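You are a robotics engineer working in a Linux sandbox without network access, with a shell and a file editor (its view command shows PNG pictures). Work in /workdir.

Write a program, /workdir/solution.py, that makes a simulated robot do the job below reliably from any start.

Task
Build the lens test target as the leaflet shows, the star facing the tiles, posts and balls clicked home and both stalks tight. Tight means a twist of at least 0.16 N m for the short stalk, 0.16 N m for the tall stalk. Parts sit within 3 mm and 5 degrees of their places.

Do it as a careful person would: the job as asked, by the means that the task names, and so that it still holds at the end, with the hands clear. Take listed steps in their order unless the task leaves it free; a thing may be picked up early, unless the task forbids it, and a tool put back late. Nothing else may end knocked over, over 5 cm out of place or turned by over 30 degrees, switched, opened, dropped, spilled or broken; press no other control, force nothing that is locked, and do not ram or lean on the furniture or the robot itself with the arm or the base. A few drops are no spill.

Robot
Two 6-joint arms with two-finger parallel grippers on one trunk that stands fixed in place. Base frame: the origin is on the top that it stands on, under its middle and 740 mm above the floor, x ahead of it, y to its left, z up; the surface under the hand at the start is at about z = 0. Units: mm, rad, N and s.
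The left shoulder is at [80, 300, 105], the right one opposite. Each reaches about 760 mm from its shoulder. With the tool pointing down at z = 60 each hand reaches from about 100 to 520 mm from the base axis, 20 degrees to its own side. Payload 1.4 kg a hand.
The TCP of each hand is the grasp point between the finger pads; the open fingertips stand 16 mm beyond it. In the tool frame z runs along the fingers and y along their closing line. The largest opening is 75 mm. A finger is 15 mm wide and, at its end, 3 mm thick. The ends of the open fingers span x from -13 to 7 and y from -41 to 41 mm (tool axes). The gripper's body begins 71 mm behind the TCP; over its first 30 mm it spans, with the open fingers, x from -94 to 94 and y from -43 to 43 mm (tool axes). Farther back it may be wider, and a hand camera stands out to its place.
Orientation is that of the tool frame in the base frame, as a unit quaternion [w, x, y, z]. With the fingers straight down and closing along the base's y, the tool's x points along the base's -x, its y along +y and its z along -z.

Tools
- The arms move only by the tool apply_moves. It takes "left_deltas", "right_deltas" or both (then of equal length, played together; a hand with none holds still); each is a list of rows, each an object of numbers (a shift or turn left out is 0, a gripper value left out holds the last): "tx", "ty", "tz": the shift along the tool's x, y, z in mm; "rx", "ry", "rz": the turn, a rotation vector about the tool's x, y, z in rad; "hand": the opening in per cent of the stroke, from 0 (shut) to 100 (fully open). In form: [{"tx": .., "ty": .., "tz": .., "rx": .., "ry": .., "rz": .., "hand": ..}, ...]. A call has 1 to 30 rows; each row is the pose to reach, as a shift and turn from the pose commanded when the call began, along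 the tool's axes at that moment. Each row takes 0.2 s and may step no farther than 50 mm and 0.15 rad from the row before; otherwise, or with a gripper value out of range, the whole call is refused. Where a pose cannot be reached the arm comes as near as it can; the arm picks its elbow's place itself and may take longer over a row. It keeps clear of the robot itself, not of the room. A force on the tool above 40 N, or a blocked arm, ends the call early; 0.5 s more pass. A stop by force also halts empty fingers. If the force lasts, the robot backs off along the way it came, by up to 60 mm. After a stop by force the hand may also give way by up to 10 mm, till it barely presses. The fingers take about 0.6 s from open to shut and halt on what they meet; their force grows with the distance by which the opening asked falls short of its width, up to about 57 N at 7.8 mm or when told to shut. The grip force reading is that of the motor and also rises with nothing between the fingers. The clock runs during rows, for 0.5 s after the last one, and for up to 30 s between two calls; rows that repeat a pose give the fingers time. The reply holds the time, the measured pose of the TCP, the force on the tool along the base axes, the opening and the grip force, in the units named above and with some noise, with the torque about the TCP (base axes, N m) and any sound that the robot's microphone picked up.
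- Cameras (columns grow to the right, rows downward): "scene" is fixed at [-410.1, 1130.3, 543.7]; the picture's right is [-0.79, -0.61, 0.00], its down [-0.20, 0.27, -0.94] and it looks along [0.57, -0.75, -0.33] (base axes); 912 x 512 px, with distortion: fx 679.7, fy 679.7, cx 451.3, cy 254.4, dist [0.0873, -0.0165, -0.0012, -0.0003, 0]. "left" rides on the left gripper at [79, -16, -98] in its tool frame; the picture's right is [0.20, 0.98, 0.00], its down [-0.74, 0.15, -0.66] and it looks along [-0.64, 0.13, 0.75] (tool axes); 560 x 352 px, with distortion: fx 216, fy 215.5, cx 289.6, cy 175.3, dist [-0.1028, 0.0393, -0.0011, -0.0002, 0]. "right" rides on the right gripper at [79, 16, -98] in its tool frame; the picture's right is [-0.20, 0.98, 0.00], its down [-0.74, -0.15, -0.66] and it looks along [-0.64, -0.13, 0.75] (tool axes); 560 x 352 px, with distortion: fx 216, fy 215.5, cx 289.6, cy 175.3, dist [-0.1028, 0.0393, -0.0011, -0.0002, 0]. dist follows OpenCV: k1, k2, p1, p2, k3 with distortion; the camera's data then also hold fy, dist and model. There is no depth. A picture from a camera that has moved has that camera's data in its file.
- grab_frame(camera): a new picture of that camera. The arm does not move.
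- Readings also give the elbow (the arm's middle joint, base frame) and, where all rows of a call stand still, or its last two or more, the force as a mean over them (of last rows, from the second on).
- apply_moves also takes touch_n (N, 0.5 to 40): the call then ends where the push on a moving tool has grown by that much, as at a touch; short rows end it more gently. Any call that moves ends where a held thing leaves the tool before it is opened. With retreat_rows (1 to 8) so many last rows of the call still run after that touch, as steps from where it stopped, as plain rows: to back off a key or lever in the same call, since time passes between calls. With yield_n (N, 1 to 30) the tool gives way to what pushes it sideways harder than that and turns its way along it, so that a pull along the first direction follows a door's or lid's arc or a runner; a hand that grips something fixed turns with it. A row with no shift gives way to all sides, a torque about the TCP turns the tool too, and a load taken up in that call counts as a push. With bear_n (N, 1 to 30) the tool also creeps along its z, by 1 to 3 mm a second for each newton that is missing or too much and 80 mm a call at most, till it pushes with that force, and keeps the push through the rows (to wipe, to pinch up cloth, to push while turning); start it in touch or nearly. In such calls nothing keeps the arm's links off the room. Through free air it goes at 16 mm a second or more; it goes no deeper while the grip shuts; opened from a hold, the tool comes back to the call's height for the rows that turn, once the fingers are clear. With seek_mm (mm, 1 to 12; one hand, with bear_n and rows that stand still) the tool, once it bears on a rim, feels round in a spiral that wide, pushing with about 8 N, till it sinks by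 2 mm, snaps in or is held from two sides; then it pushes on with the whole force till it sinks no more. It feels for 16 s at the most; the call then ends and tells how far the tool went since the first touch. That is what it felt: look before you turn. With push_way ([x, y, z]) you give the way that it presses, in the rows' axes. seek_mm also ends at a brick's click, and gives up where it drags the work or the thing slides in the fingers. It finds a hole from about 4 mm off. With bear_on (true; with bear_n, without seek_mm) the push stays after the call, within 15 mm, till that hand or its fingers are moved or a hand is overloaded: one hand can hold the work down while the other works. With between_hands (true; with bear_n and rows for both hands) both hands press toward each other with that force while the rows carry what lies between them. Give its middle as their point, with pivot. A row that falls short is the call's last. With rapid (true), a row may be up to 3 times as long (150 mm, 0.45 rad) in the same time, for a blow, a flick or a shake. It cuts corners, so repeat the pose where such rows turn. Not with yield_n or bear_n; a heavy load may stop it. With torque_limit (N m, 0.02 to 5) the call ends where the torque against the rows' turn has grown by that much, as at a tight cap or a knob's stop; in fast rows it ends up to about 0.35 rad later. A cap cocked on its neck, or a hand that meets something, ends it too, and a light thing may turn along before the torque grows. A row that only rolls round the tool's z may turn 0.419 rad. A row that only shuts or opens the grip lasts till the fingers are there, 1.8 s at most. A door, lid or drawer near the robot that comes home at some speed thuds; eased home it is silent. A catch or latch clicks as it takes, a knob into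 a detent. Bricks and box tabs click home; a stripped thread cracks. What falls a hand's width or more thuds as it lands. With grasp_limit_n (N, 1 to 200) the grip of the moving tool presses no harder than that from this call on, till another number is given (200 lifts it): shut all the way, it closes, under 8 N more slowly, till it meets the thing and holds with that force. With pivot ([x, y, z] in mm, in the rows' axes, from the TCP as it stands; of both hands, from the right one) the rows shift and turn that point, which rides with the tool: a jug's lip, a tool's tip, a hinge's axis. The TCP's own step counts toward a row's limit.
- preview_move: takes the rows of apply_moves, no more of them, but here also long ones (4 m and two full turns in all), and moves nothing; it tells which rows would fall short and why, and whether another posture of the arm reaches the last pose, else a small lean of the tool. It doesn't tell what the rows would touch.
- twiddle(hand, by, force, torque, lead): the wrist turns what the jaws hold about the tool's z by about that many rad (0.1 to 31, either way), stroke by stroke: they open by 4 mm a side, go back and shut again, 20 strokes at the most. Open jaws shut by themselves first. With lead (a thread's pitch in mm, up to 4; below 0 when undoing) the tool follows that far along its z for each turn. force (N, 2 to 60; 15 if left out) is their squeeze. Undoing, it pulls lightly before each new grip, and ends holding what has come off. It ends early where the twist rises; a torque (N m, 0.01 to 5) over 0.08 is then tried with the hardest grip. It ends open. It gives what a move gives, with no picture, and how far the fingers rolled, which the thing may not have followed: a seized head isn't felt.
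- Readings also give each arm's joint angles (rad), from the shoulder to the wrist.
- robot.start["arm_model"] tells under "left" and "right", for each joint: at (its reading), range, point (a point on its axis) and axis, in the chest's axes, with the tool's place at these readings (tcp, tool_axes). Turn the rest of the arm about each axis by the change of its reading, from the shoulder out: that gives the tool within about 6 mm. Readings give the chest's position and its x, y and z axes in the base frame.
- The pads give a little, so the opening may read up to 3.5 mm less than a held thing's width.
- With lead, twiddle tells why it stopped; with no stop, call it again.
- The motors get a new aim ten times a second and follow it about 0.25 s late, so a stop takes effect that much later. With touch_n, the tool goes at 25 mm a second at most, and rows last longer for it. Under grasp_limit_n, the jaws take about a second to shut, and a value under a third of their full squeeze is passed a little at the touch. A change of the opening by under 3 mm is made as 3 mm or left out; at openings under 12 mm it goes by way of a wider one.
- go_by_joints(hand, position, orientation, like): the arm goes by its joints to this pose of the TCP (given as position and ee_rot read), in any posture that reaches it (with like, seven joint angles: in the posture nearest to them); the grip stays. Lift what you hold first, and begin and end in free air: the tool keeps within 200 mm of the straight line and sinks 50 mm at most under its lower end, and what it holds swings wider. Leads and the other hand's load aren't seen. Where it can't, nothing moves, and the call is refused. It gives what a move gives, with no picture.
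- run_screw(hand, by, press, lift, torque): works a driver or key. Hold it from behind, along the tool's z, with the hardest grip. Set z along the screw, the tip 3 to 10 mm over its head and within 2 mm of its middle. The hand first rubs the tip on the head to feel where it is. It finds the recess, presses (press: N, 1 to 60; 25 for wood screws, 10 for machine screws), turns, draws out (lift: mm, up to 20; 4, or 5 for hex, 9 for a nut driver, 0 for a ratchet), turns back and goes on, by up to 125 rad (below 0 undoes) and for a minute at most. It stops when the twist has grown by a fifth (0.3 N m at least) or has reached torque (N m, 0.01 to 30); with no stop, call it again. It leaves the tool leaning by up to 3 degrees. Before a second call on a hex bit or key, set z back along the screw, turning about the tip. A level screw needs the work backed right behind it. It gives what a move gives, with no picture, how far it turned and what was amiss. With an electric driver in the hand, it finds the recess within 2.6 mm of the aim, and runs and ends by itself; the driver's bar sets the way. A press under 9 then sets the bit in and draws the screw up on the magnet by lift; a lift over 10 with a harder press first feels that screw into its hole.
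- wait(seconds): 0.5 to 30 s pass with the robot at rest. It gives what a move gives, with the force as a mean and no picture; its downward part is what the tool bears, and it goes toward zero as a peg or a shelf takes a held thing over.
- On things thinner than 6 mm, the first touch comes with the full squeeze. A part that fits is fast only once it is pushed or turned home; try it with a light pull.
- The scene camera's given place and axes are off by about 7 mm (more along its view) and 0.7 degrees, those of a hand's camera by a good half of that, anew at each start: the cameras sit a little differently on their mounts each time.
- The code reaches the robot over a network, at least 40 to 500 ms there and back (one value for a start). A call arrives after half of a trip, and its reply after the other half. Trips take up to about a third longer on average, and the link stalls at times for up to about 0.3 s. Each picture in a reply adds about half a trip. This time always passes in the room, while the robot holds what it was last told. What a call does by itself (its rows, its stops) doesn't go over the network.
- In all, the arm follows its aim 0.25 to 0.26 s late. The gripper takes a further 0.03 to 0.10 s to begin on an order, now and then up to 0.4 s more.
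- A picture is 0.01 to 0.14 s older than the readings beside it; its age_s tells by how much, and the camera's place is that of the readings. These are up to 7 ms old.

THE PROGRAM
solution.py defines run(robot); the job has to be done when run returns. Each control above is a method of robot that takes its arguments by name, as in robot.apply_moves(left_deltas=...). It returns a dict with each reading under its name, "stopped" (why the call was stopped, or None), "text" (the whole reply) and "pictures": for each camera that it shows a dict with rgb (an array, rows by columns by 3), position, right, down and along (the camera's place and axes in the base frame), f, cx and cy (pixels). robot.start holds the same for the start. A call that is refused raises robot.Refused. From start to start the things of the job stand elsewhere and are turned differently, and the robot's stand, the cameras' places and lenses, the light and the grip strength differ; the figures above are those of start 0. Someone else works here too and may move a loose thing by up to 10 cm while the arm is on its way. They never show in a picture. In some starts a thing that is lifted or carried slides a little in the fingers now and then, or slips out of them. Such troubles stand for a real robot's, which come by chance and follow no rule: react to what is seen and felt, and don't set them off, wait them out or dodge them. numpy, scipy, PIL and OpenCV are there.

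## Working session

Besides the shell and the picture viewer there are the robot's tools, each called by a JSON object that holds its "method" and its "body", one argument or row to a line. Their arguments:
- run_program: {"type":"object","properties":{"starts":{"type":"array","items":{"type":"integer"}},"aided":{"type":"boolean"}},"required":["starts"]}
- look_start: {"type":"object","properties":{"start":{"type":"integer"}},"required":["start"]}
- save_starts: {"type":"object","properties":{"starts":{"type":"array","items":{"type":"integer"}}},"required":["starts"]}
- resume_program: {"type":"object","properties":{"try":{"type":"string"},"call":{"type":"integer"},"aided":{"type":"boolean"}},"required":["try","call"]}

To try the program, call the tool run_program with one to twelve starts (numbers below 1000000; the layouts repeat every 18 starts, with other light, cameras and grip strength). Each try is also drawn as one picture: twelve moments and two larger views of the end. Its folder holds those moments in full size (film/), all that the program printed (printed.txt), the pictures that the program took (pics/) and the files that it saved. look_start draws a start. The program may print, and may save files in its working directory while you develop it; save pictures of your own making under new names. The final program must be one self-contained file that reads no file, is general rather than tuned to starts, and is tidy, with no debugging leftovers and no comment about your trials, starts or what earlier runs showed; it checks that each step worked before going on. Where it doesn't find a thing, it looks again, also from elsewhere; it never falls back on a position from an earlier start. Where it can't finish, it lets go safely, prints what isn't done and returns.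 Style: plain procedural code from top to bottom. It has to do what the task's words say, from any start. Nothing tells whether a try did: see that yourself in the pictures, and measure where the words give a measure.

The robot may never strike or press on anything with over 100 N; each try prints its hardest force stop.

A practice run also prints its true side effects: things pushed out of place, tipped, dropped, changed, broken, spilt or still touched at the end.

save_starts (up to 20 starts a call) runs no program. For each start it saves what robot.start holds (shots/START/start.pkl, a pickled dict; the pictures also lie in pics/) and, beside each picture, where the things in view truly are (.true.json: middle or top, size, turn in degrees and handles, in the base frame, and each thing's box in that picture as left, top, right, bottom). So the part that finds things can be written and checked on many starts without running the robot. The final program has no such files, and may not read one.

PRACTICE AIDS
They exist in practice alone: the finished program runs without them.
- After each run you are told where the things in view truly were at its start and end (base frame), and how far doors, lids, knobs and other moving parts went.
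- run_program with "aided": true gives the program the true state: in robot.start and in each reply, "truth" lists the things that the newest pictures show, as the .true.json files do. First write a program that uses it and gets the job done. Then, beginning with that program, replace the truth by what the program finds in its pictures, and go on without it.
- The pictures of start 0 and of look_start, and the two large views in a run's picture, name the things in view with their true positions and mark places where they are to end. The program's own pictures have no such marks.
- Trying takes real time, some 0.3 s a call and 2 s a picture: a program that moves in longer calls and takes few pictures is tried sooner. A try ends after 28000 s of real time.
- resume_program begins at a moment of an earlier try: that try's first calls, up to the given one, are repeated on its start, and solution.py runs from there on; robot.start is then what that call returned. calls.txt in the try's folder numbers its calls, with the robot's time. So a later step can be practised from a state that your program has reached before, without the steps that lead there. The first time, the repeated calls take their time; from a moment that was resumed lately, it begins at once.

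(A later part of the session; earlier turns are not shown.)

```bash
cd /workdir; cat src/55_clearance.py src/60_motion.py
```

```text
# ---------------------------------------------------------------- keeping clear

def finger_spheres():
    spheres = []
    for z in (14, 8, 1, -6, -13, -22, -32, -43, -54, -65):
        back, outer = 0.884 * z - 19.8, np.interp(z, (-54, -12, 15), (25.2, 7.5, 2.7))
        for x in np.linspace(6, back, 2 + int(-back / 14)):
            spheres += [(x, y, z, np.interp(z, (-50, 0), (3.5, 1))) for y in (0, outer)]
    return np.array(spheres)


FINGER_SPHERES = finger_spheres()
BODY_SPHERES = np.array([(x, y, z, 11) for x in (-1, -22, -44, -66, -85) for y in (-36, -18, 0, 18, 36) for z in (-75,)]
                        + [(x, y, -90, 14) for x in (-14, -76) for y in (-32, 0, 32)]
                        + [(-44, 0, z, 36) for z in (-110, -140, -170)]
                        + [(x, 0, z, 15) for x, z in ((0, -130), (22, -125), (44, -118), (62, -112))], float)
PEDESTAL = shape([drum([(0, 45), (135, 45)]), block((-40, 40), (-105, 105), (0, 6), spacing=500)])
POLE = shape([drum([(0, 52), (75, 52)]), solid(np.vstack([ring(30, 70, count=8), ring(30, 900, (-120, 0), 8)]), spacing=500)])


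def hand_spheres(hand, width, load=None):
    """Rows of centre and radius that cover the gripper and its load (a shape and its pose), in the tool frame."""
    finger = FINGER_SPHERES + [0, width / 2, 0, 0]
    spheres = [finger, finger * [1, -1, 1, 1], BODY_SPHERES, [(84, -16 * SIDE[hand], -105, 24)]]
    return np.vstack(spheres + ([] if load is None else [part_spheres(*load)]))


def part_spheres(form, at):
    cells = np.unique(np.floor(form.point / 9 + 0.01), axis=0, return_index=True)[1]
    spheres = np.vstack([np.c_[form.point, form.bevel][cells]] + [np.r_[s.corners[0], s.bevel] for s in form.solids if s.ball])
    return np.c_[carry(at, spheres[:, :3]), spheres[:, 3]]


LINK_RADII = np.array([44, 44, 48, 48, 38, 38, 38, 40])


def link_centres(hand, joints):
    points = arm_chain(hand, joints)[1]
    shares = np.array([[0.6, 0.4, 0, 0], [0.3, 0.7, 0, 0], [0, 1, 0, 0], [0, 0.8, 0.2, 0], [0, 0.6, 0.4, 0],
                       [0, 0.4, 0.6, 0], [0, 0.2, 0.8, 0], [0, 0, 1, 0]])
    return shares @ points[..., 1:5, :]


def distances(form, points, far):
    """How far points in a shape's frame lie outside it, up to far."""
    result = np.full(len(points), float(far))
    near = np.flatnonzero(((points > form.low - far) & (points < form.high + far)).all(1))
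    for piece in form.solids if len(near) else ():
        close = near[((points[near] > piece.low - far) & (points[near] < piece.high + far)).all(1)]
        if piece.ball:
            outside = np.linalg.norm(points[close] - piece.corners[0], axis=1) - piece.bevel
        else:
            outside = (points[close] @ piece.planes[:, :3].T + piece.planes[:, 3]).max(1)
        result[close] = np.minimum(result[close], outside)
    return result


def room(centres, radii, obstacles, enough=25):
    """The least gap between each set of spheres and the obstacles (pairs of shape and pose), up to enough."""
    flat, far = centres.reshape(-1, 3), enough + radii.max()
    least = np.full(len(flat), float(far))
    middle = (flat.min(0) + flat.max(0)) / 2
    spread = np.linalg.norm(flat.max(0) - middle)
    for form, at in obstacles:
        if np.linalg.norm(carry(at, form.centre) - middle) < spread + form.radius + far:
            least = np.minimum(least, distances(form, carry(inverse(at), flat), far))
    return np.minimum((least.reshape(centres.shape[:-1]) - radii).min(-1), enough)


def arm_room(arm, joints, spheres, obstacles, enough=25):
    """The least gap that the arm and the spheres on its tool keep from the obstacles and from the upper arm."""
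    tool, points, _ = arm_chain(arm.name, joints)
    upper = unit(points[..., 2:3, :] - points[..., 1:2, :])
    away = carry(tool, spheres[:, :3]) - points[..., 1:2, :]
    away -= upper * np.clip((away * upper).sum(-1, keepdims=True), 0, 264)
    own = (np.linalg.norm(away, axis=-1) - spheres[:, 3] - 45).min(-1)
    hand = room(carry(true_tool(arm, joints), spheres[:, :3]), spheres[:, 3], obstacles, enough)
    return np.minimum(np.minimum(own, hand), room(link_centres(arm.name, joints), LINK_RADII, obstacles, enough))


def tool_now(arm):
    return true_tool(arm, arm.joints, arm.play)


def held_pose(arm):
    return tool_now(arm) @ arm.grasp


def arm_shapes(arm):
    """An arm as pairs of shape and pose: its links, then its gripper."""
    wrist = np.array([(-44, 0, -165, 44), (-44, 0, -115, 46), (0, 0, -128, 18), (35, 0, -122, 20), (84, -16 * SIDE[arm.name], -105, 30)])
    links = [globe(centre, radius) for centre, radius in zip(link_centres(arm.name, arm.joints), LINK_RADII)]
    gripper = fingers(arm.name, arm.width).solids + [globe(sphere[:3], sphere[3]) for sphere in wrist]
    return [(shape(links), np.eye(4)), (shape(gripper), tool_now(arm))]


def loose_things(world, without=None):
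    return [(part.form, part.at) for part in world.parts if part.at is not None and part is not without]


def obstacles_for(world, arm, without=None):
    other = world.arms[OTHER[arm.name]]
    load = [(other.load.form, held_pose(other))] if other.load and other.load is not without else []
    return world.floors + world.fixtures + loose_things(world, without) + load + arm_shapes(other)


# ---------------------------------------------------------------- moving

ROW_KEYS = ("tx", "ty", "tz", "rx", "ry", "rz")
STROKE = 75.0
PLAY = 0.002
# How far each joint's motor and its link give way, in rad for each N m.
MOTOR_GIVE = 1 / np.array([200, 380, 500, 12, 14, 12])
LINK_GIVE = np.array([0.08, 0.08, 0.09, 0.35, 0.6, 0.3]) * DEG
# Joints of the right arm (the left mirrors them) that keep it out of the way, and that hold its hand high over its side.
PARKED = np.array([-1.2, -0.6, 2.0, 1.2, 0.0, 0.0])
RAISED = np.array([0.1, -0.5, 1.8, 1.2, 0.0, 0.0])


def mirrored(hand, joints):
    return joints * np.array([-SIDE[hand], 1, 1, 1, -SIDE[hand], -SIDE[hand]])


def take_up_play(arm, first_joint):
    arm.play = float(np.clip(arm.play + (first_joint - arm.joints[0]) / PLAY, -1, 1))


def note(world, reply):
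    """Keeps the readings of a reply."""
    for arm in world.arms.values():
        joints = read_joints(arm.name, reply)
        take_up_play(arm, joints[0])
        arm.joints, arm.width, arm.force = joints, reply[arm.name + "_width"], np.array(reply[arm.name + "_force"])
    return reply


def send(world, arm, path, opening=None, start=None, **options):
    """One call that takes the arm through rows of joints. They count from its readings, unless a start is given."""
    local = inverse(arm_chain(arm.name, arm.joints if start is None else start)[0]) @ arm_chain(arm.name, np.asarray(path))[0]
    rows = [dict(zip(ROW_KEYS, step.tolist())) for step in gap(local, np.eye(4))]
    if opening is not None:
        rows = [dict(row, hand=float(np.clip(100 * opening / STROKE, 0, 100))) for row in rows]
    reply = note(world, world.robot.apply_moves(**{arm.name + "_deltas": rows}, **options))
    arm.aim = arm.joints if reply["stopped"] else path[-1]
    for one in world.arms.values():
        if one.load and one.width < one.held_width / 2:
            part, one.load = one.load, None
            part.at, part.last = None, tool_now(one)[:3, 3]
            raise Failed(f"the {part.name} slipped out of the fingers")
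    return reply


def glide(world, arm, goal, pace=14, opening=None, **options):
    """Takes the tool straight to a true pose."""
    start = tool_now(arm)
    step = gap(goal, start)
    count = int(max(np.linalg.norm(step[:3]) / pace, np.linalg.norm(step[3:]) / 0.08)) + 1
    tools = nudge(start, np.linspace(0, 1, count + 1)[1:, None] * step)
    swivel = joints_for(arm, goal, arm.play)[0][0] - arm.joints[0]
    joints, margin = joints_for(arm, tools, np.clip(arm.play + 4 * swivel / PLAY, -1, 1))
    if margin.min() < -0.02 or count > 30:
        raise Failed(f"the {arm.name} arm does not reach there")
    return send(world, arm, joints, opening, **options)


def settle(world, arm, goal, within=0.6, point=np.zeros(3)):
    """Corrects the soft arm until a point on the tool lies so near to where that tool pose has it."""
    for _ in range(5):
        miss = gap(goal @ pose(point), tool_now(arm) @ pose(point))
        trace("  settle", miss[:3], miss[3:] / DEG)  # dev
        if np.linalg.norm(miss * [1, 1, 0.5, 40, 40, 40]) < within:
            return
        glide(world, arm, nudge(tool_now(arm), 0.65 * gap(goal, tool_now(arm))))


def set_fingers(world, arm, opening):
    """Opens or shuts the fingers, and leaves the arm's aim as it is."""
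    return send(world, arm, [arm.aim], opening, start=arm.aim)


def drive(world, arm, joints, count):
    """In touch with something: takes the arm's aim to these joints, wherever the tool itself stays."""
    return send(world, arm, np.linspace(arm.aim, joints, count + 1)[1:], start=arm.aim)


def drive_to(world, arm, at, pace=4):
    """In touch with something: aims the held part at a true pose."""
    joints = joints_for(arm, at @ inverse(arm.grasp), arm.play)[0]
    step = gap(*arm_chain(arm.name, np.array([joints, arm.aim]))[0])
    return drive(world, arm, joints, min(30, int(max(np.linalg.norm(step[:3]) / pace, np.linalg.norm(step[3:]) / 0.05)) + 1))


def press(world, arm, at, forces):
    """Presses the held part straight down at a pose with each of the forces, till it snaps. Tells whether it did.
    The soft joints are aimed beyond the pose by as much as they give way, so that the part stays upright."""
    home = joints_for(arm, at @ inverse(arm.grasp), arm.play)[0]
    _, points, axes = arm_chain(arm.name, home)
    torques, trim = (np.cross(at[:3, 3] - points, -EZ) * axes).sum(1) / 1000, np.zeros(6)
    for force in forces:
        wanted = home + force * torques * LINK_GIVE
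        reply = drive(world, arm, wanted + force * torques * MOTOR_GIVE + trim, 4)
        trim[3:] += (wanted - arm.joints)[3:]
        trace("  press", force, arm.force, "joints off", (arm.joints - wanted) * 1000, "trim", trim[3:] * 1000)  # dev
        if "snap" in reply["text"] or reply["stopped"] or np.linalg.norm(arm.force) > 31:
            break
    return "snap" in reply["text"]


def spaced(arm, curve, pace):
    """Rows along a dense curve of joints that start and end gently; pace is the longest step in mm."""
    tools = arm_chain(arm.name, curve)[0]
    steps = gap(tools[1:], tools[:-1])
    effort = np.max([np.linalg.norm(steps[:, :3], axis=1) / pace, np.linalg.norm(steps[:, 3:], axis=1) / 0.135,
                     np.abs(np.diff(curve, axis=0)).max(1) / 0.2], 0)
    done = np.r_[0, np.cumsum(effort + 1e-9)]
    count = int(np.ceil(done[-1])) + (2 if done[-1] > 1 else 0)
    strides = np.minimum(1, 0.45 * np.minimum(np.arange(count) + 1, count - np.arange(count)))
    while strides.sum() < done[-1] and count > 1:
        strides = np.insert(strides, count // 2, 1)
    marks = np.cumsum(strides) / strides.sum() * done[-1]
    return np.stack([np.interp(marks, done, column) for column in curve.T], -1)


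def follow(world, arm, curve, opening=None, pace=42):
    """Follows a curve of joints through free air."""
    rows = spaced(arm, curve, pace)
    for part in np.array_split(rows, 1 + (len(rows) - 1) // 22):
        reply = send(world, arm, part, opening)
        miss = gap(arm_chain(arm.name, part[-1])[0], arm_chain(arm.name, arm.joints)[0])
        if reply["stopped"] or np.linalg.norm(miss[:3]) > 20 or np.linalg.norm(miss[3:]) > 0.15:
            raise Failed(f"the {arm.name} arm was held up ({reply['stopped'] or 'it fell short'})")


def bezier(corners, count):
    share = np.linspace(0, 1, count)[:, None]
    return np.hstack([(1 - share) ** 3, 3 * share * (1 - share) ** 2, 3 * share ** 2 * (1 - share), share ** 3]) @ corners


def within_range(joints):
    return np.clip(joints, JOINT_LOW + 0.05, JOINT_HIGH - 0.05)


def displaced(arm, joints, shift):
    return within_range(arm_solve(arm.name, shifted(arm_chain(arm.name, joints)[0], shift))[0])


def way_out(arm, joints, spheres, obstacles):
    """The direction, from straight up to straight back, in which the hand best gets clear."""
    back = -arm_chain(arm.name, joints)[0][:3, 2]
    ways = unit(np.array([EZ, EZ + back, back]))
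    rows = displaced(arm, joints, ways[:, None] * np.array([10, 20, 35, 55])[:, None])
    return ways[np.argmax(arm_room(arm, rows, spheres, obstacles, 16).sum(1) - [0, 0.5, 1])]


def route(world, arm, start, goal, spheres, obstacles):
    """A curve of joints that keeps well clear, but for its ends, or None."""
    first, last = arm_room(arm, np.array([start, goal]), spheres, obstacles)
    leave, arrive = (way_out(arm, joints, spheres, obstacles) for joints in (start, goal))
    bends = [(0, 0, 0.33), (50, 50, 0.2), (90, 90, 0), (160, 160, 0.1), (160, 40, 0), (40, 160, 0), (160, 160, 0), (260, 260, 0)]
    best, best_spare = None, -6.0
    for attempt in range(80):
        rise, fall, share = bends[attempt % len(bends)]
        middle = np.array([displaced(arm, start + share * (goal - start), rise * leave),
                           displaced(arm, goal + share * (start - goal), fall * arrive)])
        if attempt >= len(bends):
            middle += world.dice.normal(size=(2, 6)) * [0.3, 0.3, 0.3, 0.5, 0.5, 0.6] * attempt / 60
        curve = bezier(np.vstack([start, within_range(middle), goal]), 200)
        rows = spaced(arm, curve, 10)
        ways = np.cumsum(np.linalg.norm(np.diff(arm_chain(arm.name, np.vstack([start, rows]))[0][:, :3, 3], axis=0), axis=1))
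        wanted = np.minimum(16, np.minimum(first + 0.15 * ways, last + 0.15 * (ways[-1] - ways)) - 1.5)
        gaps = arm_room(arm, rows, spheres, obstacles)
        spare = (gaps - wanted).min()
        if spare > best_spare and gaps.min() > min(first, last, 5) - 2 and np.abs(curve[:, 4]).max() < 1.4:
            best, best_spare = curve, spare
        if best_spare >= 0:
            break
    return best


def travel(world, arm, goal, opening=None):
    """Takes an arm, with what it holds, to these joints round all known things, if need be by way of a higher pose."""
    load, obstacles = arm.load and (arm.load.form, arm.grasp), obstacles_for(world, arm)
    spheres = np.vstack([hand_spheres(arm.name, width, load) for width in {arm.width, opening or arm.width}])
    ends = [displaced(arm, joints, 70 * way_out(arm, joints, spheres, obstacles)) for joints in (arm.joints, goal)]
    for stops in ([], ends[:1], ends[1:], ends, [mirrored(arm.name, RAISED)]):
        curves = []
        for start, end in itertools.pairwise([arm.joints, *stops, goal]):
            curves.append(route(world, arm, start, end, spheres, obstacles))
            if curves[-1] is None:
                break
        else:
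            trace("travel", arm.name, len(stops)) if stops else None  # dev
            for curve in curves:
                follow(world, arm, curve, opening, 34 if arm.load else 42)
            return
    raise NoWay(f"there is no clear way for the {arm.name} arm")
```

```bash
cd /workdir; cat src/70_survey.py src/72_base.py src/74_search.py
```

```text
# ---------------------------------------------------------------- looking round

# Joints of the right arm (the left mirrors them) from which its camera sees all of its side of the table.
LOOKOUTS = np.array([[0.7, -0.6, 2.0, 1.3, 0.4, -0.6], [0.2, 0.2, 1.5, 1.3, 0.6, -1.6], [-0.1, 0.0, 1.6, 1.3, 0.3, -1.8],
                     [-0.6, -0.7, 2.1, 1.4, 0.5, -1.9], [-0.4, 0.1, 1.4, 1.0, -0.5, -1.9], [-1.0, 0.3, 1.3, 1.4, 0.5, -1.9],
                     [-1.7, 0.2, 1.6, 1.4, 0.9, -1.6], [-0.7, -0.7, 2.1, 1.3, -0.5, 0.9], [1.6, 0.0, 1.8, 1.4, -0.8, 1.9],
                     [0.0, -0.4, 2.2, 1.1, -0.8, 1.9]])
UNSEEN = shape([block((-300, 900), (-900, 900), (0, 145), spacing=5000),
                solid([(x + 0.28 * z, y, z) for x in (435, 900) for y in (-900, 900) for z in (0, 330)], spacing=5000)])


def aim_view(arm, view):
    """Sets a hand camera's view where the arm's calibration puts it."""
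    tool = true_tool(arm, view.joints, view.play)
    view.at = tool @ arm.mount
    view.screens = [(fingers(arm.name, view.width), tool)] + view.blockers


def snap(world, arm):
    view = make_view(world.robot.grab_frame(camera=arm.name)["pictures"][arm.name])
    view.hand, view.joints, view.play, view.width = arm.name, arm.joints, arm.play, arm.width
    view.blockers = arm_shapes(arm)[:1] + arm_shapes(world.arms[OTHER[arm.name]]) + world.trunk
    aim_view(arm, view)
    return view


def park(world, arm):
    if np.abs(arm.joints - mirrored(arm.name, PARKED)).max() > 0.1:
        travel(world, arm, mirrored(arm.name, PARKED))


def tour(world, arm, stray=0.0):
    """Pictures from the lookouts of one arm, or from poses that stray so far from them."""
    park(world, world.arms[OTHER[arm.name]])
    views, obstacles = [], obstacles_for(world, arm)
    for number, joints in enumerate(LOOKOUTS):
        joints = within_range(mirrored(arm.name, joints) + world.dice.uniform(-stray, stray, 6)) if stray else mirrored(arm.name, joints)
        if not stray or arm_room(arm, joints[None], hand_spheres(arm.name, 35), obstacles)[0] > 20:
            with contextlib.suppress(NoWay):
                travel(world, arm, joints, 35 if number % 3 == 0 else 13)
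                views.append(snap(world, arm))
    return views


def viewpoints(world, arm, target, near, far):
    """Joints, picked at random, from which the camera sees a point past all known things; and the camera's poses."""
    ways = unit(world.dice.normal(size=(1500, 3)) + 0.5 * EZ)
    ways[:, 2] = np.abs(ways[:, 2])
    rot = swing(EZ, -ways) @ turn(world.dice.uniform(-np.pi, np.pi, (len(ways), 1)) * EZ) @ turn(-18 * DEG * EX)
    cameras = pose(target + ways * world.dice.uniform(near, far, (len(ways), 1)), rot)
    joints, margin = joints_for(arm, cameras @ inverse(arm.mount))
    keep, obstacles = np.flatnonzero(margin > 0.12)[:200], obstacles_for(world, arm)
    keep = keep[arm_room(arm, joints[keep], hand_spheres(arm.name, 13), obstacles, 30) > 28] if len(keep) else keep
    lines = target + ways[keep, None] * np.linspace(45, near, 16)[:, None]
    keep = keep[room(lines, np.zeros(16), obstacles) > 2] if len(keep) else keep
    return joints[keep], cameras[keep]


def look_round(world, target):
    """Pictures of a place from several sides, taken with the fingers well above whatever may lie there."""
    views, ways = [], np.zeros((1, 3))
    for arm in sorted(world.arms.values(), key=lambda arm: np.linalg.norm(arm_foot(arm.name) - target)):
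        if len(views) > 3:
            break
        park(world, world.arms[OTHER[arm.name]])
        joints, cameras = viewpoints(world, arm, target, 220, 420)
        sights = unit(cameras[:, :3, 3] - target)
        merits = (arm_chain(arm.name, joints)[0][:, 2, 3] > 130) * (sights[:, 2] > 0.55) / np.linalg.norm(cameras[:, :3, 3] - target, axis=1)
        for _ in range(min(4 - len(views) // 2, np.count_nonzero(merits))):
            index = (merits * cdist(sights, ways).min(1)).argmax()
            ways = np.vstack([ways, sights[index]])
            with contextlib.suppress(NoWay):
                travel(world, arm, joints[index], 13)
                views.append(snap(world, arm))
    return views


def new_world(robot):
    trunk = [(POLE, np.eye(4))] + [(PEDESTAL, pose(arm_foot(hand))) for hand in SIDE]
    arms = {hand: Record(name=hand, fault=np.zeros(len(FAULT_SPREAD)), mount=camera_mount(hand), sightings=[], load=None,
                         grasp=None, joints=read_joints(hand, robot.start), aim=None, play=0.0) for hand in SIDE}
    world = Record(robot=robot, arms=arms, trunk=trunk, fixtures=trunk, floors=[(UNSEEN, np.eye(4))],
                   parts=new_parts(), dice=np.random.default_rng(1))
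    note(world, robot.start)
    return world


def rise(world):
    """Leans both arms back, which lifts the hands straight off whatever they stand over."""
    for arm in world.arms.values():
        lean = np.clip(arm.joints[1] + 0.6, 0, 0.4) * np.eye(6)[1]
        follow(world, arm, np.linspace(arm.joints, arm.joints - lean, 20))


# ---------------------------------------------------------------- finding the base and calibrating on it

def measure_mount(arm, views):
    """Finds from the fingers' outline how the camera sits on the gripper."""
    views = [Record(**dict(vars(view), at=camera_mount(arm.name), screens=[])) for view in views]
    same = [view for view in views if abs(view.width - views[0].width) < 0.5][:3]
    anchor, prior = np.eye(4), belief(4, 0.4)
    starts = pose(list(itertools.product((-4, 0, 4), (-3, 3), (-4, 0, 4))))
    at = fits(fingers(arm.name, views[0].width), starts, same, (12, 8, 5, 3), prior, anchor).at
    for view in views:
        result = fit_shape(fingers(arm.name, view.width), at, [view], (3, 2), prior, anchor)
        if result.support > 0.5:
            at, anchor, prior = result.at, result.at, prior + result.info
    arm.mount = inverse(at) @ camera_mount(arm.name)


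def level_grid(step, low, high):
    x, y = np.meshgrid(np.arange(low[0], high[0], step), np.arange(low[1], high[1], step), indexing="ij")
    return np.stack([x, y, 0 * x], -1).astype(float)


def tints(view, white=(0, 0), screens=()):
    """A picture as brightness against the table, redness and blueness against the white, and roughness.
    It holds NaN where the robot or the screens hide the table."""
    height, width = view.rgb.shape[:2]
    spots = np.stack(np.meshgrid(np.arange(1.5, width, 4), np.arange(1.5, height, 4)), -1)
    flat = (spots - view.lens[2:]) / view.lens[:2]
    for _ in range(4):
        flat = flat + 0.8 * (spots - pixels(view, flat)) / view.lens[:2]
    rays = np.dstack([flat, np.ones(flat.shape[:2])]).reshape(-1, 3) @ view.at[:3, :3].T
    ground = view.at[:3, 3] + rays * view.at[2, 3] / np.maximum(-rays[:, 2:], 0.1)
    clear = unscreened(view, ground, view.screens + list(screens), 2).reshape(spots.shape[:2])
    table = clear & (np.abs(ground - [280, 0, 0]) < [340, 760, 1]).all(1).reshape(clear.shape)
    red, green, blue = cv2.split(np.log(cv2.GaussianBlur(view.rgb.astype(np.float32), (0, 0), 0.8) + 3))
    level = np.percentile(green[2::4, 2::4][table if table.any() else ~table], 65)
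    rough = cv2.blur(np.abs(green - cv2.blur(green, (5, 5))), (5, 5))
    image = np.dstack([green - level, red - green - white[0], blue - green - white[1], rough]).astype(np.float32)
    image[cv2.resize(clear.astype(np.float32), (width, height)) < 0.9] = np.nan
    return image


def tints_at(view, image, points):
    spots, inside = project(view, points, 1)
    return np.where(inside[..., None], read_at(image, spots), np.nan)


def mean_seen(values, least=0.3):
    """The mean over the first axis of all that is not NaN."""
    return np.nansum(values, 0) / (np.isfinite(values).sum(0) + least)


def swept(field, points, values, yaw, step):
    """For each cell of a level field, the sum of the values times the field at the points round it."""
    cells = np.round(points[:, :2] @ turn(yaw * EZ)[:2, :2].T / step).astype(int)
    half = np.abs(cells).max()
    kernel = np.zeros((2 * half + 1, 2 * half + 1), np.float32)
    np.add.at(kernel, tuple((cells + half).T), values)
    return cv2.filter2D(field.astype(np.float32), -1, kernel, borderType=cv2.BORDER_CONSTANT)


def plate_likeness(image):
    """The plate is darker and less red than the table and the mat."""
    return np.clip(-2 * (image[..., :1] + image[..., 1:2]), 0, 1)


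def guess_base(views):
    """The place of the plate, as far as uncalibrated views tell it."""
    grid = level_grid(6, (60, -660), (660, 660)) + BASE_TOP * EZ
    dark = mean_seen(np.array([plate_likeness(tints_at(view, tints(view), grid))[..., 0] for view in views]))
    patch = level_grid(3, (-135, -185), (136, 186)).reshape(-1, 3)
    inside = (np.abs(patch[:, :2]) < BASE.high[:2]).all(1)
    yaws = np.arange(-40, 41, 4) * DEG
    scores = np.array([swept(dark, patch, np.where(inside, 1 / inside.sum(), -1 / (~inside).sum()), yaw, 6) for yaw in yaws])
    yaw, i, j = np.unravel_index(scores.argmax(), scores.shape)
    return pose(grid[i, j], turn(yaws[yaw] * EZ))


def likely_turns(view, base):
    """The few poses of the base, turned about the camera, whose outline best parts dark from light."""
    edge = BASE.solids[0].edges[::3]
    edge = edge[np.abs(edge[:, 2] + 0.4) < 0.01]
    outward = edge[:, 6:9] * [1, 1, 0] + edge[:, 9:12] * [1, 1, 0]
    steps = itertools.product(np.arange(-0.14, 0.15, 0.02), np.arange(-0.14, 0.15, 0.02), np.arange(-0.2, 0.21, 0.04))
    poses = view.at @ pose(rot=turn(list(steps))) @ inverse(view.at) @ base
    image = plate_likeness(tints(view))
    inner, outer = (tints_at(view, image, carry(poses, edge[:, :3] + out * outward))[..., 0] for out in (-7, 14))
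    return poses[np.argsort(-mean_seen((inner - outer).T, 8))[[0, 4, 12]]]


def sight_base(world, arm, view, wide=False):
    """Fits the base in one view. A good fit joins the arm's sightings."""
    aim_view(arm, view)
    prior, screens = belief(15, 3), loose_things(world)
    if len(seen_edges(view, BASE, world.base, screens)[0]) < (200 if wide else 60):
        return
    if wide:
        result = fits(BASE, likely_turns(view, world.base), [view], (10, 7, 5, 3, 2), prior)
    else:
        result = fit_shape(BASE, world.base, [view], (6, 4, 3, 2), prior, None, screens)
    if result.support > 0.45 and result.count >= 60:
        arm.sightings.append(Record(joints=view.joints, play=view.play, base=world.base, seen=inverse(view.at) @ result.at,
                                    noise=np.linalg.inv(result.info + prior)))


def resight(world, views, wide=False):
    """Calibrates both arms anew on these views."""
    for arm in world.arms.values():
        arm.sightings = []
        for view in views:
            if view.hand == arm.name:
                sight_base(world, arm, view, wide)
        calibrate(arm)
    for view in views:
        aim_view(world.arms[view.hand], view)


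def calibrate_on_base(world, views):
    """Finds the base, and with it the faults of both arms and the colour of the mat in their cameras."""
    world.base = guess_base(views)
    for wide in (True, True, False):
        resight(world, views, wide)
        drift = np.mean([gap(mounts(arm)[0] @ world.base, world.base) for arm in world.arms.values()], 0)
        world.base[:] = nudge(world.base, -drift * [1, 1, 0, 0, 0, 1])
        for arm in world.arms.values():
            calibrate(arm)
    for view in views:
        aim_view(world.arms[view.hand], view)
    mat = level_grid(10, MAT.low + 20, MAT.high - 20).reshape(-1, 3) + MAT.high[2] * EZ
    mat = carry(world.base, mat[np.abs(mat[:, 1]) > BASE.high[1] + 30])
    for arm in world.arms.values():
        arm.white = np.nanmedian(np.vstack([tints_at(view, tints(view), mat) for view in views if view.hand == arm.name]), 0)[1:3]


# ---------------------------------------------------------------- finding the parts

CELL = 3.0
LEVELS = (7, 20, 45, 75, 100)


def floor_at(world, points):
    """The height of the table, the mat or the plate under points."""
    local = carry(inverse(world.base), points)[..., :2]
    on_mat, on_plate = (((local > form.low[:2]) & (local < form.high[:2])).all(-1) for form in (MAT, BASE))
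    return np.where(on_plate, BASE_TOP, MAT_TOP * on_mat)


def known_things(world, without=None):
    """What may hide a part: pairs of shape and pose."""
    return [(form, world.base) for form in (BASE, HOLDERS, LEAFLET)] + loose_things(world, without)


def likeness(tint, colour):
    """From 0 to 1: how like a colour, and how unlike the bare mat and table, the tints are."""
    def near(name):
        mean, spread = np.array(COLOURS[name], np.float32)
        return np.exp(-((((tint - mean) / spread) ** 2).sum(-1) / 5) ** 2)

    return near(colour) * (1 - np.maximum(near("mat"), near("table")))


def tint_map(world, views, low, high, screens):
    """The median tints that the views show, past the screens, at points on some levels over the floor."""
    grid = level_grid(CELL, low, high)
    grid[..., 2] = floor_at(world, grid)
    images, levels = [tints(view, world.arms[view.hand].white, screens) for view in views], []
    for height in LEVELS:
        rows = []
        for strip in np.array_split(grid + height * EZ, 4):
            stack = np.sort([tints_at(view, image, strip) for view, image in zip(views, images)], 0)
            count = np.isfinite(stack).sum(0, keepdims=True)
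            middle = sum(np.take_along_axis(stack, index, 0)[0] for index in ((count - 1) // 2, count // 2)) / 2
            rows.append(np.where(count[0] > 1, middle, 0))
        levels.append(np.concatenate(rows))
    return Record(points=grid, tints=levels)


def resting(form, rest):
    """The tilted shape with its middle over the origin and its lowest point on z = 0."""
    lowest = min(carry(rest, piece.corners)[:, 2].min() - piece.bevel for piece in form.solids)
    return shifted(rest, -np.r_[carry(rest, form.centre)[:2], lowest])


def candidates(chart, part, count=3):
    """The poses in which the part's sections best match the map, for each way that it can lie."""
    form, found = part.form, []
    colours = sorted({piece.colour for piece in form.solids} - {None})
    fields = {colour: [likeness(tint, colour) for tint in chart.tints] for colour in colours}
    patch = level_grid(CELL / 2, [-form.radius - 12] * 2, [form.radius + 12] * 2).reshape(-1, 3)
    for rest in (resting(form, rest) for rest in part.rests):
        local = carry(inverse(rest), np.concatenate([patch + height * EZ for height in LEVELS]))
        away, sections = distances(form, local, 20).reshape(len(LEVELS), -1), []
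        for colour in colours:
            own = distances(shape([piece for piece in form.solids if piece.colour == colour]), local, 20).reshape(away.shape)
            inside, around = own < 1, (away > 6) & (own < 14)
            values = (inside / (inside.sum() + 1) - 0.6 * around / (around.sum() + 1)) / len(colours)
            sections += [(field, patch[row != 0], row[row != 0]) for field, row in zip(fields[colour], values) if row.any()]
        yaws = np.arange(0, 2 * np.pi, 7 / form.radius) if tilt(rest) > 0.1 or not form.round_z else [0]
        best, best_yaw = np.zeros((2,) + chart.points.shape[:2])
        for yaw in yaws:
            score = sum(swept(*section, yaw, CELL) for section in sections)
            best, best_yaw = np.maximum(score, best), np.where(score > best, yaw, best_yaw)
        for _ in range(count):
            cell = np.unravel_index(best.argmax(), best.shape)
            found.append((best[cell], pose(chart.points[cell], turn(best_yaw[cell] * EZ)) @ rest))
            best[np.linalg.norm(chart.points - chart.points[cell], axis=-1) < 20] = 0
    top = max(score for score, _ in found)
    return [at for score, at in found if score > max(0.08, 0.5 * top)]


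def colour_match(form, at, views, screens):
    """From 0 to 1: how well the views show the colours of the shape's solids, and show them nowhere round it."""
    matches, spills = [], [0.0]
    painted = [piece for piece in form.solids if piece.colour]
    for piece in painted:
        middle = piece.corners.mean(0)
        inner = middle + 6 * np.vstack([np.eye(3), -np.eye(3)]) if piece.ball else middle + 0.6 * (piece.corners - middle)
        others = [(shape([other]), at) for other in painted if other.colour != piece.colour]
        points, values = carry(at, inner), []
        for view in views:
            values.extend(likeness(tints_at(view, view.tint, points[unscreened(view, points, screens + others)]), piece.colour))
        matches.append((np.nansum(values) + 0.5) / (np.isfinite(values).sum() + 1))
    for view in views:
        points, ways, _, contour = seen_edges(view, form, at, screens)
        points, ways = carry(at, points[contour]), ways[contour] @ at[:3, :3].T
        beyond = points + np.cross(ways, view.at[:3, 3] - points) * 3.5 / view.lens[0]
        tint = tints_at(view, view.tint, beyond[unscreened(view, beyond, screens + [(form, at)], 0)])
        spills.extend(np.max([likeness(tint, piece.colour) for piece in painted], 0))
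    return np.mean(matches) * (1 - np.nanmean(spills)) ** 2


def best_views(world, views, form, at, screens, count):
    """The views that show a shape largest."""
    sizes = [len(seen_edges(view, form, at, screens)[0]) / np.linalg.norm(view.at[:3, 3] - carry(at, form.centre)) ** 2
             for view in views]
    chosen = [views[index] for index in np.argsort(sizes)[::-1][:count] if sizes[index] > 0.2 * max(sizes)]
    for view in chosen:
        if not hasattr(view, "tint"):
            view.tint = tints(view, world.arms[view.hand].white)
    return chosen


def rivals(world, part, at):
    """The poses that are easily mistaken for this one."""
    form, middle = part.form, carry(at, part.form.centre)
    if part.kind not in ("tile", "ball"):
        length = at[:3, np.argmax(form.high - form.low)]
        turned = [at @ spin(EZ, angle * DEG) for angle in (45, 90, 135)] if part.kind == "post" else []
        return turned + [shifted(at, length * slide) for slide in (-15, -7, 7, 15) if abs(length[2]) < 0.7]
    spot = pose([*middle[:2], floor_at(world, middle)])
    yaws = (0, 30, 60, 90, 120, 150) if part.kind == "tile" else range(0, 360, 40)
    return [spot @ spin(EZ, yaw * DEG) @ resting(form, rest) for rest in part.rests
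            for yaw in (yaws if tilt(rest) > 0.1 else yaws[:1 if form.round_z else 3])]


def appraise(world, part, starts, views, prior=belief((6, 6, 4), (5, 5, 15)), slack=1.2, rounds=3):
    """Fits a part from several first poses, then from the rivals of the best.
    Gives the result whose edges and colours agree best, with that score."""
    screens, best = known_things(world, part), Record(score=0.0)
    for _ in range(rounds):
        before = best.score
        for at in starts:
            near = best_views(world, views, part.form, at, screens, 5)
            result = fit_shape(part.form, at, near, (7, 5, 3, 2), prior, None, screens, slack)
            if result.support > best.score and room(carry(result.at, part.form.centre)[None], np.zeros(1), screens) > 0:
                result.colour = colour_match(part.form, result.at, near, screens)
                result.score = result.support * (0.2 + 0.8 * result.colour) * result.count / (result.count + 20)
                best = result if result.score > best.score else best
        if best.score < before + 0.03 or best.score > 0.7:
            return best
        starts = rivals(world, part, best.at)
    return best
```

```bash
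cd /workdir; cat src/76_find.py src/80_plan.py src/82_hold.py
```

```text
FINDING_ORDER = ("post", "chart", "ramp", "rail", "tile", "stalk", "ball")
TABLE_LOW, TABLE_HIGH = np.array([-30, -780]), np.array([600, 780])


def credible(part, result):
    """Bare steel looks much like the mat, so less is asked of a post."""
    return result.score > (0.09 if part.kind == "post" else 0.2)


def settled(world, part, at):
    """A fitted pose put down on the floor, and levelled if it nearly lies in one of the part's ways."""
    centre = pose(part.form.centre)
    for rest in part.rests:
        up = at[:3, :3] @ rest[2, :3]
        if part.form.round_z:
            up = unit(at[:3, 2] * rest[2, 2] + unit(EZ - at[:3, 2] * at[2, 2]) * np.hypot(*rest[2, :2]))
        if np.linalg.norm(up - EZ) * part.form.radius < 2.5:
            at = pose((at @ centre)[:3, 3], swing(up, EZ) @ at[:3, :3]) @ inverse(centre)
    spheres = part_spheres(part.form, at)
    return shifted(at, (floor_at(world, spheres[:, :3]) - spheres[:, 2] + spheres[:, 3]).max() * EZ)


def search(world, parts, views, low=TABLE_LOW, high=TABLE_HIGH):
    """Looks, in the views of a stretch of the table, for those of the parts that have no pose."""
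    for kind in FINDING_ORDER:
        alike = [part for part in parts if part.kind == kind and part.at is None]
        chart = tint_map(world, views, low, high, known_things(world)) if alike else None
        for part in alike:
            result = appraise(world, part, candidates(chart, part), views)
            part.at = settled(world, part, result.at) if credible(part, result) else None
            trace("found", part.name, result.score, result.score and result.at[:3, 3])  # dev


def holder_pose(world, part):
    return world.base @ pose([*HOLDER_PLACES[part.name], MAT.high[2]])


def in_holder(world, part, place):
    return part.name in HOLDER_PLACES and np.linalg.norm(holder_pose(world, part)[:2, 3] - place[:2]) < 12


def find_in_holders(world, parts, views):
    """The posts and the chart are first looked for in their holders on the mat, unless they were carried off."""
    held = [part for part in parts if part.name in HOLDER_PLACES and (part.last is None or in_holder(world, part, part.last))]
    for part in held:
        part.at = holder_pose(world, part)
    for part in held:
        result = appraise(world, part, [part.at @ spin(EY, lean * DEG) for lean in (-3, 3)], views, belief((3, 3, 1), 2), rounds=1)
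        part.at = result.at if credible(part, result) else None
        trace("found", part.name, result.score, result.score and result.at[:3, 3])  # dev


def find(world, part):
    """Looks for a part round where it last was, and then all over the table."""
    for attempt in range(4):
        if part.last is not None and attempt % 2 == 0:
            middle, reach = np.clip(part.last[:2], TABLE_LOW + 100, TABLE_HIGH - 100), 170 + 50 * attempt
            views, low, high = look_round(world, np.r_[middle, BASE_TOP]), middle - reach, middle + reach
        else:
            views, low, high = [view for arm in world.arms.values() for view in tour(world, arm, 0.12)], TABLE_LOW, TABLE_HIGH
        if len(views) > 1:
            find_in_holders(world, [part], views)
            search(world, [part], views, np.maximum(low, TABLE_LOW), np.minimum(high, TABLE_HIGH))
        trace("FIND", part.name, attempt, len(views), part.at is not None and part.at[:3, 3])  # dev
        if part.at is not None:
            return
    raise Failed(f"the {part.name} is nowhere to be seen")


def take_stock(world, views):
    """Calibrates on the first views, and finds the base and the parts in them."""
    for arm in world.arms.values():
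        measure_mount(arm, [view for view in views if view.hand == arm.name])
    for view in views:
        aim_view(world.arms[view.hand], view)
    calibrate_on_base(world, views)
    find_in_holders(world, world.parts, views)
    resight(world, views)
    search(world, world.parts, views)
    world.floors = [(TABLE, np.eye(4)), (MAT, world.base), (BASE, world.base), (HOLDERS, world.base)]
    world.fixtures = world.trunk + [(LEAFLET, world.base), (OUTSKIRTS, world.base)]
# ---------------------------------------------------------------- choosing grips

# For each kind of part: how far above its seat it first meets the base or what stands on it.
ENTRY = {"tile": POCKET, "post": SOCKET_HEIGHT, "chart": POST_HEIGHT - SOCKET_HEIGHT, "rail": 13, "ramp": POCKET,
         "stalk": STUD_HEIGHT, "ball": 9}
HOVER, LIFT, STANDOFF = 12.0, 25.0, 40.0
LOOSE_GAP, WIDE_GAP, NARROW_GAP, RELEASE_GAP = 22.0, 16.0, 8.0, 7.0
CHART_DROPS = (0, 15, 30, 45)


def pinches(azimuths, width, points, pitches, cost=0.0):
    """Grips that close across z on each point (x, y, z, how far along the fingers it lies, cost).
    At azimuth 0 they close along y; the fingers are pitched from straight down by each angle."""
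    grips = []
    for azimuth, point, pitch, flip in itertools.product(azimuths, points, pitches, (0, np.pi)):
        rot = turn(azimuth * DEG * EZ) @ turn(pitch * DEG * EY) @ DOWN @ turn(flip * EZ)
        grips.append((pose(point[:3], rot) @ pose([1, 0, -point[3]]), width, cost + point[4] + (pitch / 70) ** 2))
    return grips


def grip_list(part):
    steep = range(-90, 91, 15)
    if part.kind == "tile":
        return pinches((0, 90), 27.9, [(0, 0, 13, 11, 0), (0, 0, 11, 11, 0.3), (0, 0, 15, 10, 0.3)], range(-40, 41, 10))
    if part.kind == "post":
        points = [(0, 0, z, 3, cost) for z, cost in ((108, 0.3), (90, 0), (70, 0), (50, 0))]
        return pinches((0,), 19.8, points, steep, 0.2) + pinches((90,), 16, points, steep)
    if part.kind == "chart":
        points = [(0, y, z, 5, (y / 70) ** 2 + (90 - z) / 80) for y in range(-66, 67, 22) for z in (90, 70, 50, 25)]
        return pinches((90,), 4, points, range(-110, 111, 10))
    if part.kind == "rail":
        points = [(0, y, z, 11, (y / 50) ** 2 + (z - 7) / 4) for y in range(-66, 67, 22) for z in (7, 9.5)]
        return pinches((90,), 20, points, range(-70, 71, 10))
    if part.kind == "ramp":
        return pinches((0,), 35.8, [(10, 0, 28, 5, 0), (25, 0, 38, 5, 0.2), (-5, 0, 22, 7, 0.3)], range(-75, 76, 15))
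    if part.kind == "stalk":
        top, across = part.form.high[2] - 9, [side * angle for side in (1, -1) for angle in range(30, 141, 10)]
        return (pinches((0, 90), 12.9, [(0, 0, z, 5, abs(top - 13 - z) / 30) for z in np.arange(top - 13, 31, -15)], (0,))
                + pinches((0,), 12.9, [(0, 0, z, along, (along - 8) / 8) for z in (29, top - 9) for along in (8, 11.5)], across)
                + pinches((0,), FOOT_WIDTH, [(0, 0, 7, 7, 0)], across))
    return pinches((0,), 37.9, [(0, 0, BALL_MIDDLE, 4, 0), (0, 0, BALL_MIDDLE, 9, 0.3)], range(-90, 91, 10))


def grips_of(part):
    """The part's grips as arrays: tool pose in the part's frame, width and cost."""
    if not hasattr(part, "grips"):
        at, width, cost = (np.array(column) for column in zip(*grip_list(part)))
        keep = room(carry(at, BODY_SPHERES[:, :3]), BODY_SPHERES[:, 3], [(part.form, np.eye(4))]) > 8
        part.grips = Record(at=at[keep], width=width[keep], cost=cost[keep])
    return part.grips


def backed(tool, distance):
    return tool @ pose(-distance * EZ)


def turned_alike(part, at):
    """The poses in which the part fills the same place."""
    return at @ spin(EZ, np.arange(part.turns) * 2 * np.pi / part.turns)


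def strain(world, arm, part, stations, openings):
    """The cost of visiting each row of tool poses at its opening; inf where that is impossible."""
    joints, margin = joints_for(arm, stations)
    margin = margin.min(1)
    cost = np.where(margin > 0.03, 3 * np.clip(1 - margin / 0.25, 0, 1) ** 2, np.inf)
    others = obstacles_for(world, arm, part)[len(world.floors):]

    def batches():
        for opening in np.unique(openings):
            rows = np.flatnonzero(np.isfinite(cost) & (openings == opening))
            for first in range(0, len(rows), 100):
                yield rows[first:first + 100], hand_spheres(arm.name, opening)

    for rows, spheres in batches():
        low = room(carry(stations[rows, 0], spheres[:, :3]), spheres[:, 3], world.floors, 4)
        cost[rows] += np.where(low > 0.3, 0.8 * (1 - low / 4) ** 2, np.inf)
    for rows, spheres in batches():
        side = arm_room(arm, joints[rows], spheres, others, 12).min(1)
        cost[rows] += np.where(side > 1, 4 * (1 - side / 12) ** 3, np.inf)
    return cost


def cheapest(costs, poses):
    """For each grip, the least of its costs over several poses, and that pose."""
    best = costs.argmin(0)
    return costs[best, np.arange(costs.shape[1])], poses[best]


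def pick_poses(world, part, at, loosely):
    """The poses that grips may assume for a part that lies so, and their costs. Closing fingers true up a slight twist."""
    if part.form.round_z and tilt(at) < 0.3:
        return turned_alike(part, at)[::2], 0
    if part.form.round_z:
        at = at @ spin(EZ, np.arctan2(-at[2, 1], -at[2, 0]))
    if part.kind == "chart":
        return at @ spin(EY, np.array([0, -2, -4]) * DEG), np.array([0, 0.5, 1.5])
    if not loosely:
        return at[None], 0
    twists = unit(world.dice.normal(size=(80, 3))) * np.linspace(0.1, 0.6, 80)[:, None]
    return at @ pose(part.form.centre, turn(twists)) @ pose(-part.form.centre), 20 * (twists ** 2).sum(1)


def pick_costs(world, arm, part, at, spare, loosely=False):
    """For each grip: the cost of taking the part with the fingers so much wider than it, and the pose that this assumes."""
    grips, (poses, extra) = grips_of(part), pick_poses(world, part, at, loosely)
    tools = (poses[:, None] @ grips.at).reshape(-1, 4, 4)
    stations = np.stack([tools, backed(tools, 15), backed(tools, STANDOFF), shifted(tools, LIFT * EZ)], 1)
    costs = strain(world, arm, part, stations, np.tile(grips.width + spare, len(poses)))
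    costs += 6 * tools[:, 2, 1] ** 2 + 0.5 * (1 + tools[:, 2, 2]) + (spare < WIDE_GAP)
    return cheapest(costs.reshape(len(poses), -1) + np.reshape(extra, (-1, 1)), poses)


def put_costs(world, arm, part, grips, poses, hover):
    """For each of the poses and each grip: the cost of lowering the part there from so high, and leaving it."""
    tools = (poses[:, None] @ grips.at).reshape(-1, 4, 4)
    hover = np.repeat(hover * np.ones(len(poses)), len(grips.at))[:, None] * EZ
    stations = np.stack([tools, shifted(tools, hover / 2), shifted(tools, hover), backed(tools, 30)], 1)
    return strain(world, arm, part, stations, np.tile(grips.width + RELEASE_GAP, len(poses))).reshape(len(poses), -1)


def seat_costs(world, arm, part, grips):
    """For each grip: the cost of seating the part, and the pose in which it is let go."""
    seats, drops = turned_alike(part, world.base @ part.seat), np.array(CHART_DROPS if part.kind == "chart" else [0])
    seats = shifted(seats, drops[:, None] * EZ)
    usable = (grips.at[:, 2, 2] < -0.99) | (part.kind != "stalk")
    costs = np.full((len(seats), len(usable)), np.inf)
    if usable.any():
        chosen = Record(at=grips.at[usable], width=grips.width[usable])
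        costs[:, usable] = put_costs(world, arm, part, chosen, seats, ENTRY[part.kind] + HOVER - drops)
    return cheapest(costs + drops[:, None] / 12 + grips.cost, seats)


def free_spots(world, part, rest):
    """Poses on the open mat or table in which the part could be put down, in random order."""
    others, lying = world.fixtures + known_things(world, part), resting(part.form, rest)
    for _ in range(1500):
        place = np.r_[world.dice.uniform((150, -450), (480, 450)), 0]
        at = pose(place + floor_at(world, place) * EZ, turn(world.dice.uniform(0, 2 * np.pi) * EZ)) @ lying
        spheres = part_spheres(part.form, at)
        round_it = (spheres[:, None, :3] + ring(8, 0, count=4)).reshape(-1, 3)
        if np.ptp(floor_at(world, round_it)) == 0 and room(spheres[None, :, :3], spheres[:, 3], others)[0] > 20:
            yield at


def hands_apart(part, arms, grips):
    """The gap between two hands at these two of a part's grips, also while they come and go."""
    hands = [hand_spheres(arm.name, part.grips.width[grip] + WIDE_GAP) for arm, grip in zip(arms, grips)]
    near, far = ([carry(backed(part.grips.at[grip], back), hand[:, :3]) for hand, grip in zip(hands, grips)] for back in (0, 25))
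    return min((cdist(one, two) - hands[0][:, 3:] - hands[1][:, 3]).min() for one, two in (near, (near[0], far[1]), (far[0], near[1])))


def meeting(world, part, arms, grips):
    """A pose in the air in which one hand can pass the part on to the other, and its cost."""
    places = world.dice.uniform((200, -150, 170), (400, 150, 330), (4000, 3))
    poses = pose(places, Rotation.random(len(places), random_state=world.dice).as_matrix()) @ pose(-part.form.centre)
    grips = part.grips.at[list(grips)]
    solved = [joints_for(arm, np.stack([backed(poses @ grip, back) for back in (0, STANDOFF)], 1)) for arm, grip in zip(arms, grips)]
    margin = np.min([margins.min(1) for _, margins in solved], 0)
    for index in np.argsort(-margin)[:min(12, (margin > 0.1).sum())]:
        rows = [joints[index] for joints, _ in solved]
        gaps = [arm_room(arm, joints, hand_spheres(arm.name, 40, (part.form, inverse(grip))), obstacles_for(world, arm, part)[:-2])
                for arm, joints, grip in zip(arms, rows, grips)]
        if np.min(gaps) >= 25 and cdist(*[link_centres(arm.name, joints[0]) for arm, joints in zip(arms, rows)]).min() > 150:
            return 3 * np.clip(1 - margin[index] / 0.25, 0, 1) ** 2, poses[index]
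    return np.inf, None


def best_way(world, part, loosely):
    """The cheapest way to take a part: straight to its seat, by the other hand, or by a spot on the table."""
    arms, grips, spares = list(world.arms.values()), grips_of(part), (LOOSE_GAP,) if loosely else (WIDE_GAP, NARROW_GAP)
    picks = [[pick_costs(world, arm, part, part.at, spare, loosely) for spare in spares] for arm in arms]
    costs = np.array([[cost for cost, _ in row] for row in picks])
    takes, seats = costs.min(1), np.array([seat_costs(world, arm, part, grips)[0] for arm in arms])

    def way(cost, which, grip, spot=None, meeting_at=None, second=None):
        spare = costs[which, :, grip].argmin()
        twist = inverse(part.at) @ picks[which][spare][1][grip]
        return Record(cost=cost, arm=arms[which], grip=twist @ grips.at[grip], width=grips.width[grip],
                      opening=grips.width[grip] + spares[spare], spot=spot, meeting=meeting_at, second=second,
                      grasp=inverse(twist @ grips.at[grip] if part.kind == "ball" else grips.at[grip]))

    def lowest(totals):
        return (totals.min(), *np.unravel_index(totals.argmin(), totals.shape))

    best = way(*lowest(takes + seats))
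    for which in range(2) if part.kind not in ("tile", "ball") else ():
        pair, totals = (arms[which], arms[1 - which]), (takes[which] + grips.cost / 2)[:, None] + seats[1 - which] + 3.5
        pairs = zip(*np.unravel_index(np.argsort(totals, None)[:2500], totals.shape))
        hopeful = itertools.takewhile(lambda both: totals[both] < best.cost, pairs)
        apart = ((both, hands_apart(part, pair, both)) for both in hopeful)
        for both, clear in itertools.islice((row for row in apart if row[1] > 8), 16):
            cost, at = meeting(world, part, pair, both)
            cost += totals[both] + max(0, 20 - clear) / 6
            if cost < best.cost:
                best = way(cost, which, both[0], meeting_at=at, second=both[1])
    for at in itertools.islice(free_spots(world, part, part.rests[0]), 0 if part.kind == "chart" else 30):
        if best.cost < takes.min() + 6:
            break
        rests = np.array([pick_costs(world, arm, part, at, WIDE_GAP)[0] for arm in arms])
        cost, which, grip = lowest(takes + rests + grips.cost + 4 + (rests + seats).min())
        if cost < best.cost:
            best = way(cost, which, grip, spot=at)
    return best


def at_rest(world):
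    """The world as it is when both arms are parked."""
    arms = {hand: Record(**dict(vars(arm), joints=mirrored(hand, PARKED))) for hand, arm in world.arms.items()}
    return Record(**dict(vars(world), arms=arms))


def plan_for(world, part):
    plan = best_way(at_rest(world), part, False)
    if plan.cost > 14 and part.kind not in ("chart", "rail"):
        plan = min(plan, best_way(at_rest(world), part, True), key=lambda way: way.cost)
    if not np.isfinite(plan.cost):
        raise Failed(f"no grip reaches the {part.name}")
    plan.arm = world.arms[plan.arm.name]
    return plan
# ---------------------------------------------------------------- seeing what a hand holds

def nearest_alike(part, at, other):
    """Of the poses in which the part fills the same place, the one that is turned most like another."""
    if part.form.round_z:
        return pose(at[:3, 3], swing(other[:3, 2], at[:3, 2]) @ other[:3, :3])
    poses = turned_alike(part, at)
    return poses[np.linalg.norm(gap(poses, other)[:, 3:], axis=1).argmin()]


def fit_held(world, arm, views, tool):
    """Finds how the part sits in the fingers of a hand at this tool pose, also if it has slid there."""
    part, screens, expected = arm.load, known_things(world), tool @ arm.taken
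    axes = np.kron(np.eye(2), tool[:3, :3])
    held = axes @ belief((2, 0.5, 2), (1, 3, 1)) @ axes.T if len(views) > 1 else belief(0.5, 0.6)
    result = fit_shape(part.form, tool @ arm.grasp, views, (4, 3, 2, 2), held, expected, screens)
    free = axes @ belief((5, 0.5, 5), (25, 25, 25) if part.kind == "ball" else (1, 10, 1)) @ axes.T
    swung = [tool @ spin(EY, angle * DEG) @ arm.taken for angle in (0, -7, 7)]
    starts = swung + [shifted(expected, -slide * EZ) for slide in (-4, 4, 9)]
    slid = fits(part.form, starts, views, (7, 5, 3, 2), free, expected, screens)
    trace("in hand", result.support, result.count, gap(result.at, expected) / [1, 1, 1, DEG, DEG, DEG], "free", slid.support, gap(slid.at, expected) / [1, 1, 1, DEG, DEG, DEG], view=views[0], items=[(part.form, slid.at), (part.form, result.at)])  # dev
    if slid.support > max(result.support + 0.03 if len(views) > 1 else result.support * 1.15 + 0.08, 0.3):
        result, arm.taken = slid, inverse(tool) @ slid.at
        trace("SLID")  # dev
    arm.grasp = inverse(tool) @ result.at


def gauge(world):
    """The base with the posts and stalks that stand in it."""
    standing = [part for part in world.parts if part.placed and part.kind in ("post", "stalk")]
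    solids = BASE.solids + [moved(piece, part.seat[:3, 3]) for part in standing for piece in part.form.solids]
    return shape(solids, BASE.rims), [(part.form, part.at) for part in world.parts if part.at is not None and part not in standing]


def anchor_view(world, view):
    """Corrects a view's pose by where it shows the base, and gives that correction. The arm's calibration learns from it."""
    arm, (form, screens) = world.arms[view.hand], gauge(world)
    screens += [(one.load.form, held_pose(one)) for one in world.arms.values() if one.load]
    middle = world.base @ pose(form.centre)
    lever = carried_over(middle[:3, 3] - view.at[:3, 3])
    doubt = lever @ np.linalg.inv(belief(2, 0.5)) @ lever.T
    prior, reaches = np.linalg.inv(doubt), (6, 4, 3, 2, 2)
    result = fit_shape(form, world.base, [view], reaches, prior, None, screens)
    trace("first", result.support)  # dev
    if result.support < 0.65:
        starts = nudge(middle, world.dice.multivariate_normal(np.zeros(6), 1.5 * doubt, 10)) @ pose(-form.centre)
        result = fits(form, [result.at, *starts], [view], reaches, prior, world.base, screens)
    patch = world.base @ inverse(result.at) if result.support > 0.3 else np.eye(4)
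    trace("base", result.support, result.count, gap(result.at, world.base) / [1, 1, 1, DEG, DEG, DEG], view=view, items=[(form, result.at)])  # dev
    if result.support > 0.55 and result.count > 100 and all(np.abs(old.joints - view.joints).max() > 0.15 for old in arm.sightings):
        arm.sightings.append(Record(joints=view.joints, play=view.play, base=world.base, seen=inverse(view.at) @ result.at,
                                    noise=np.linalg.inv(result.info + belief(15, 3))))
    view.at, view.screens[0] = patch @ view.at, (view.screens[0][0], patch @ view.screens[0][1])
    return patch
```

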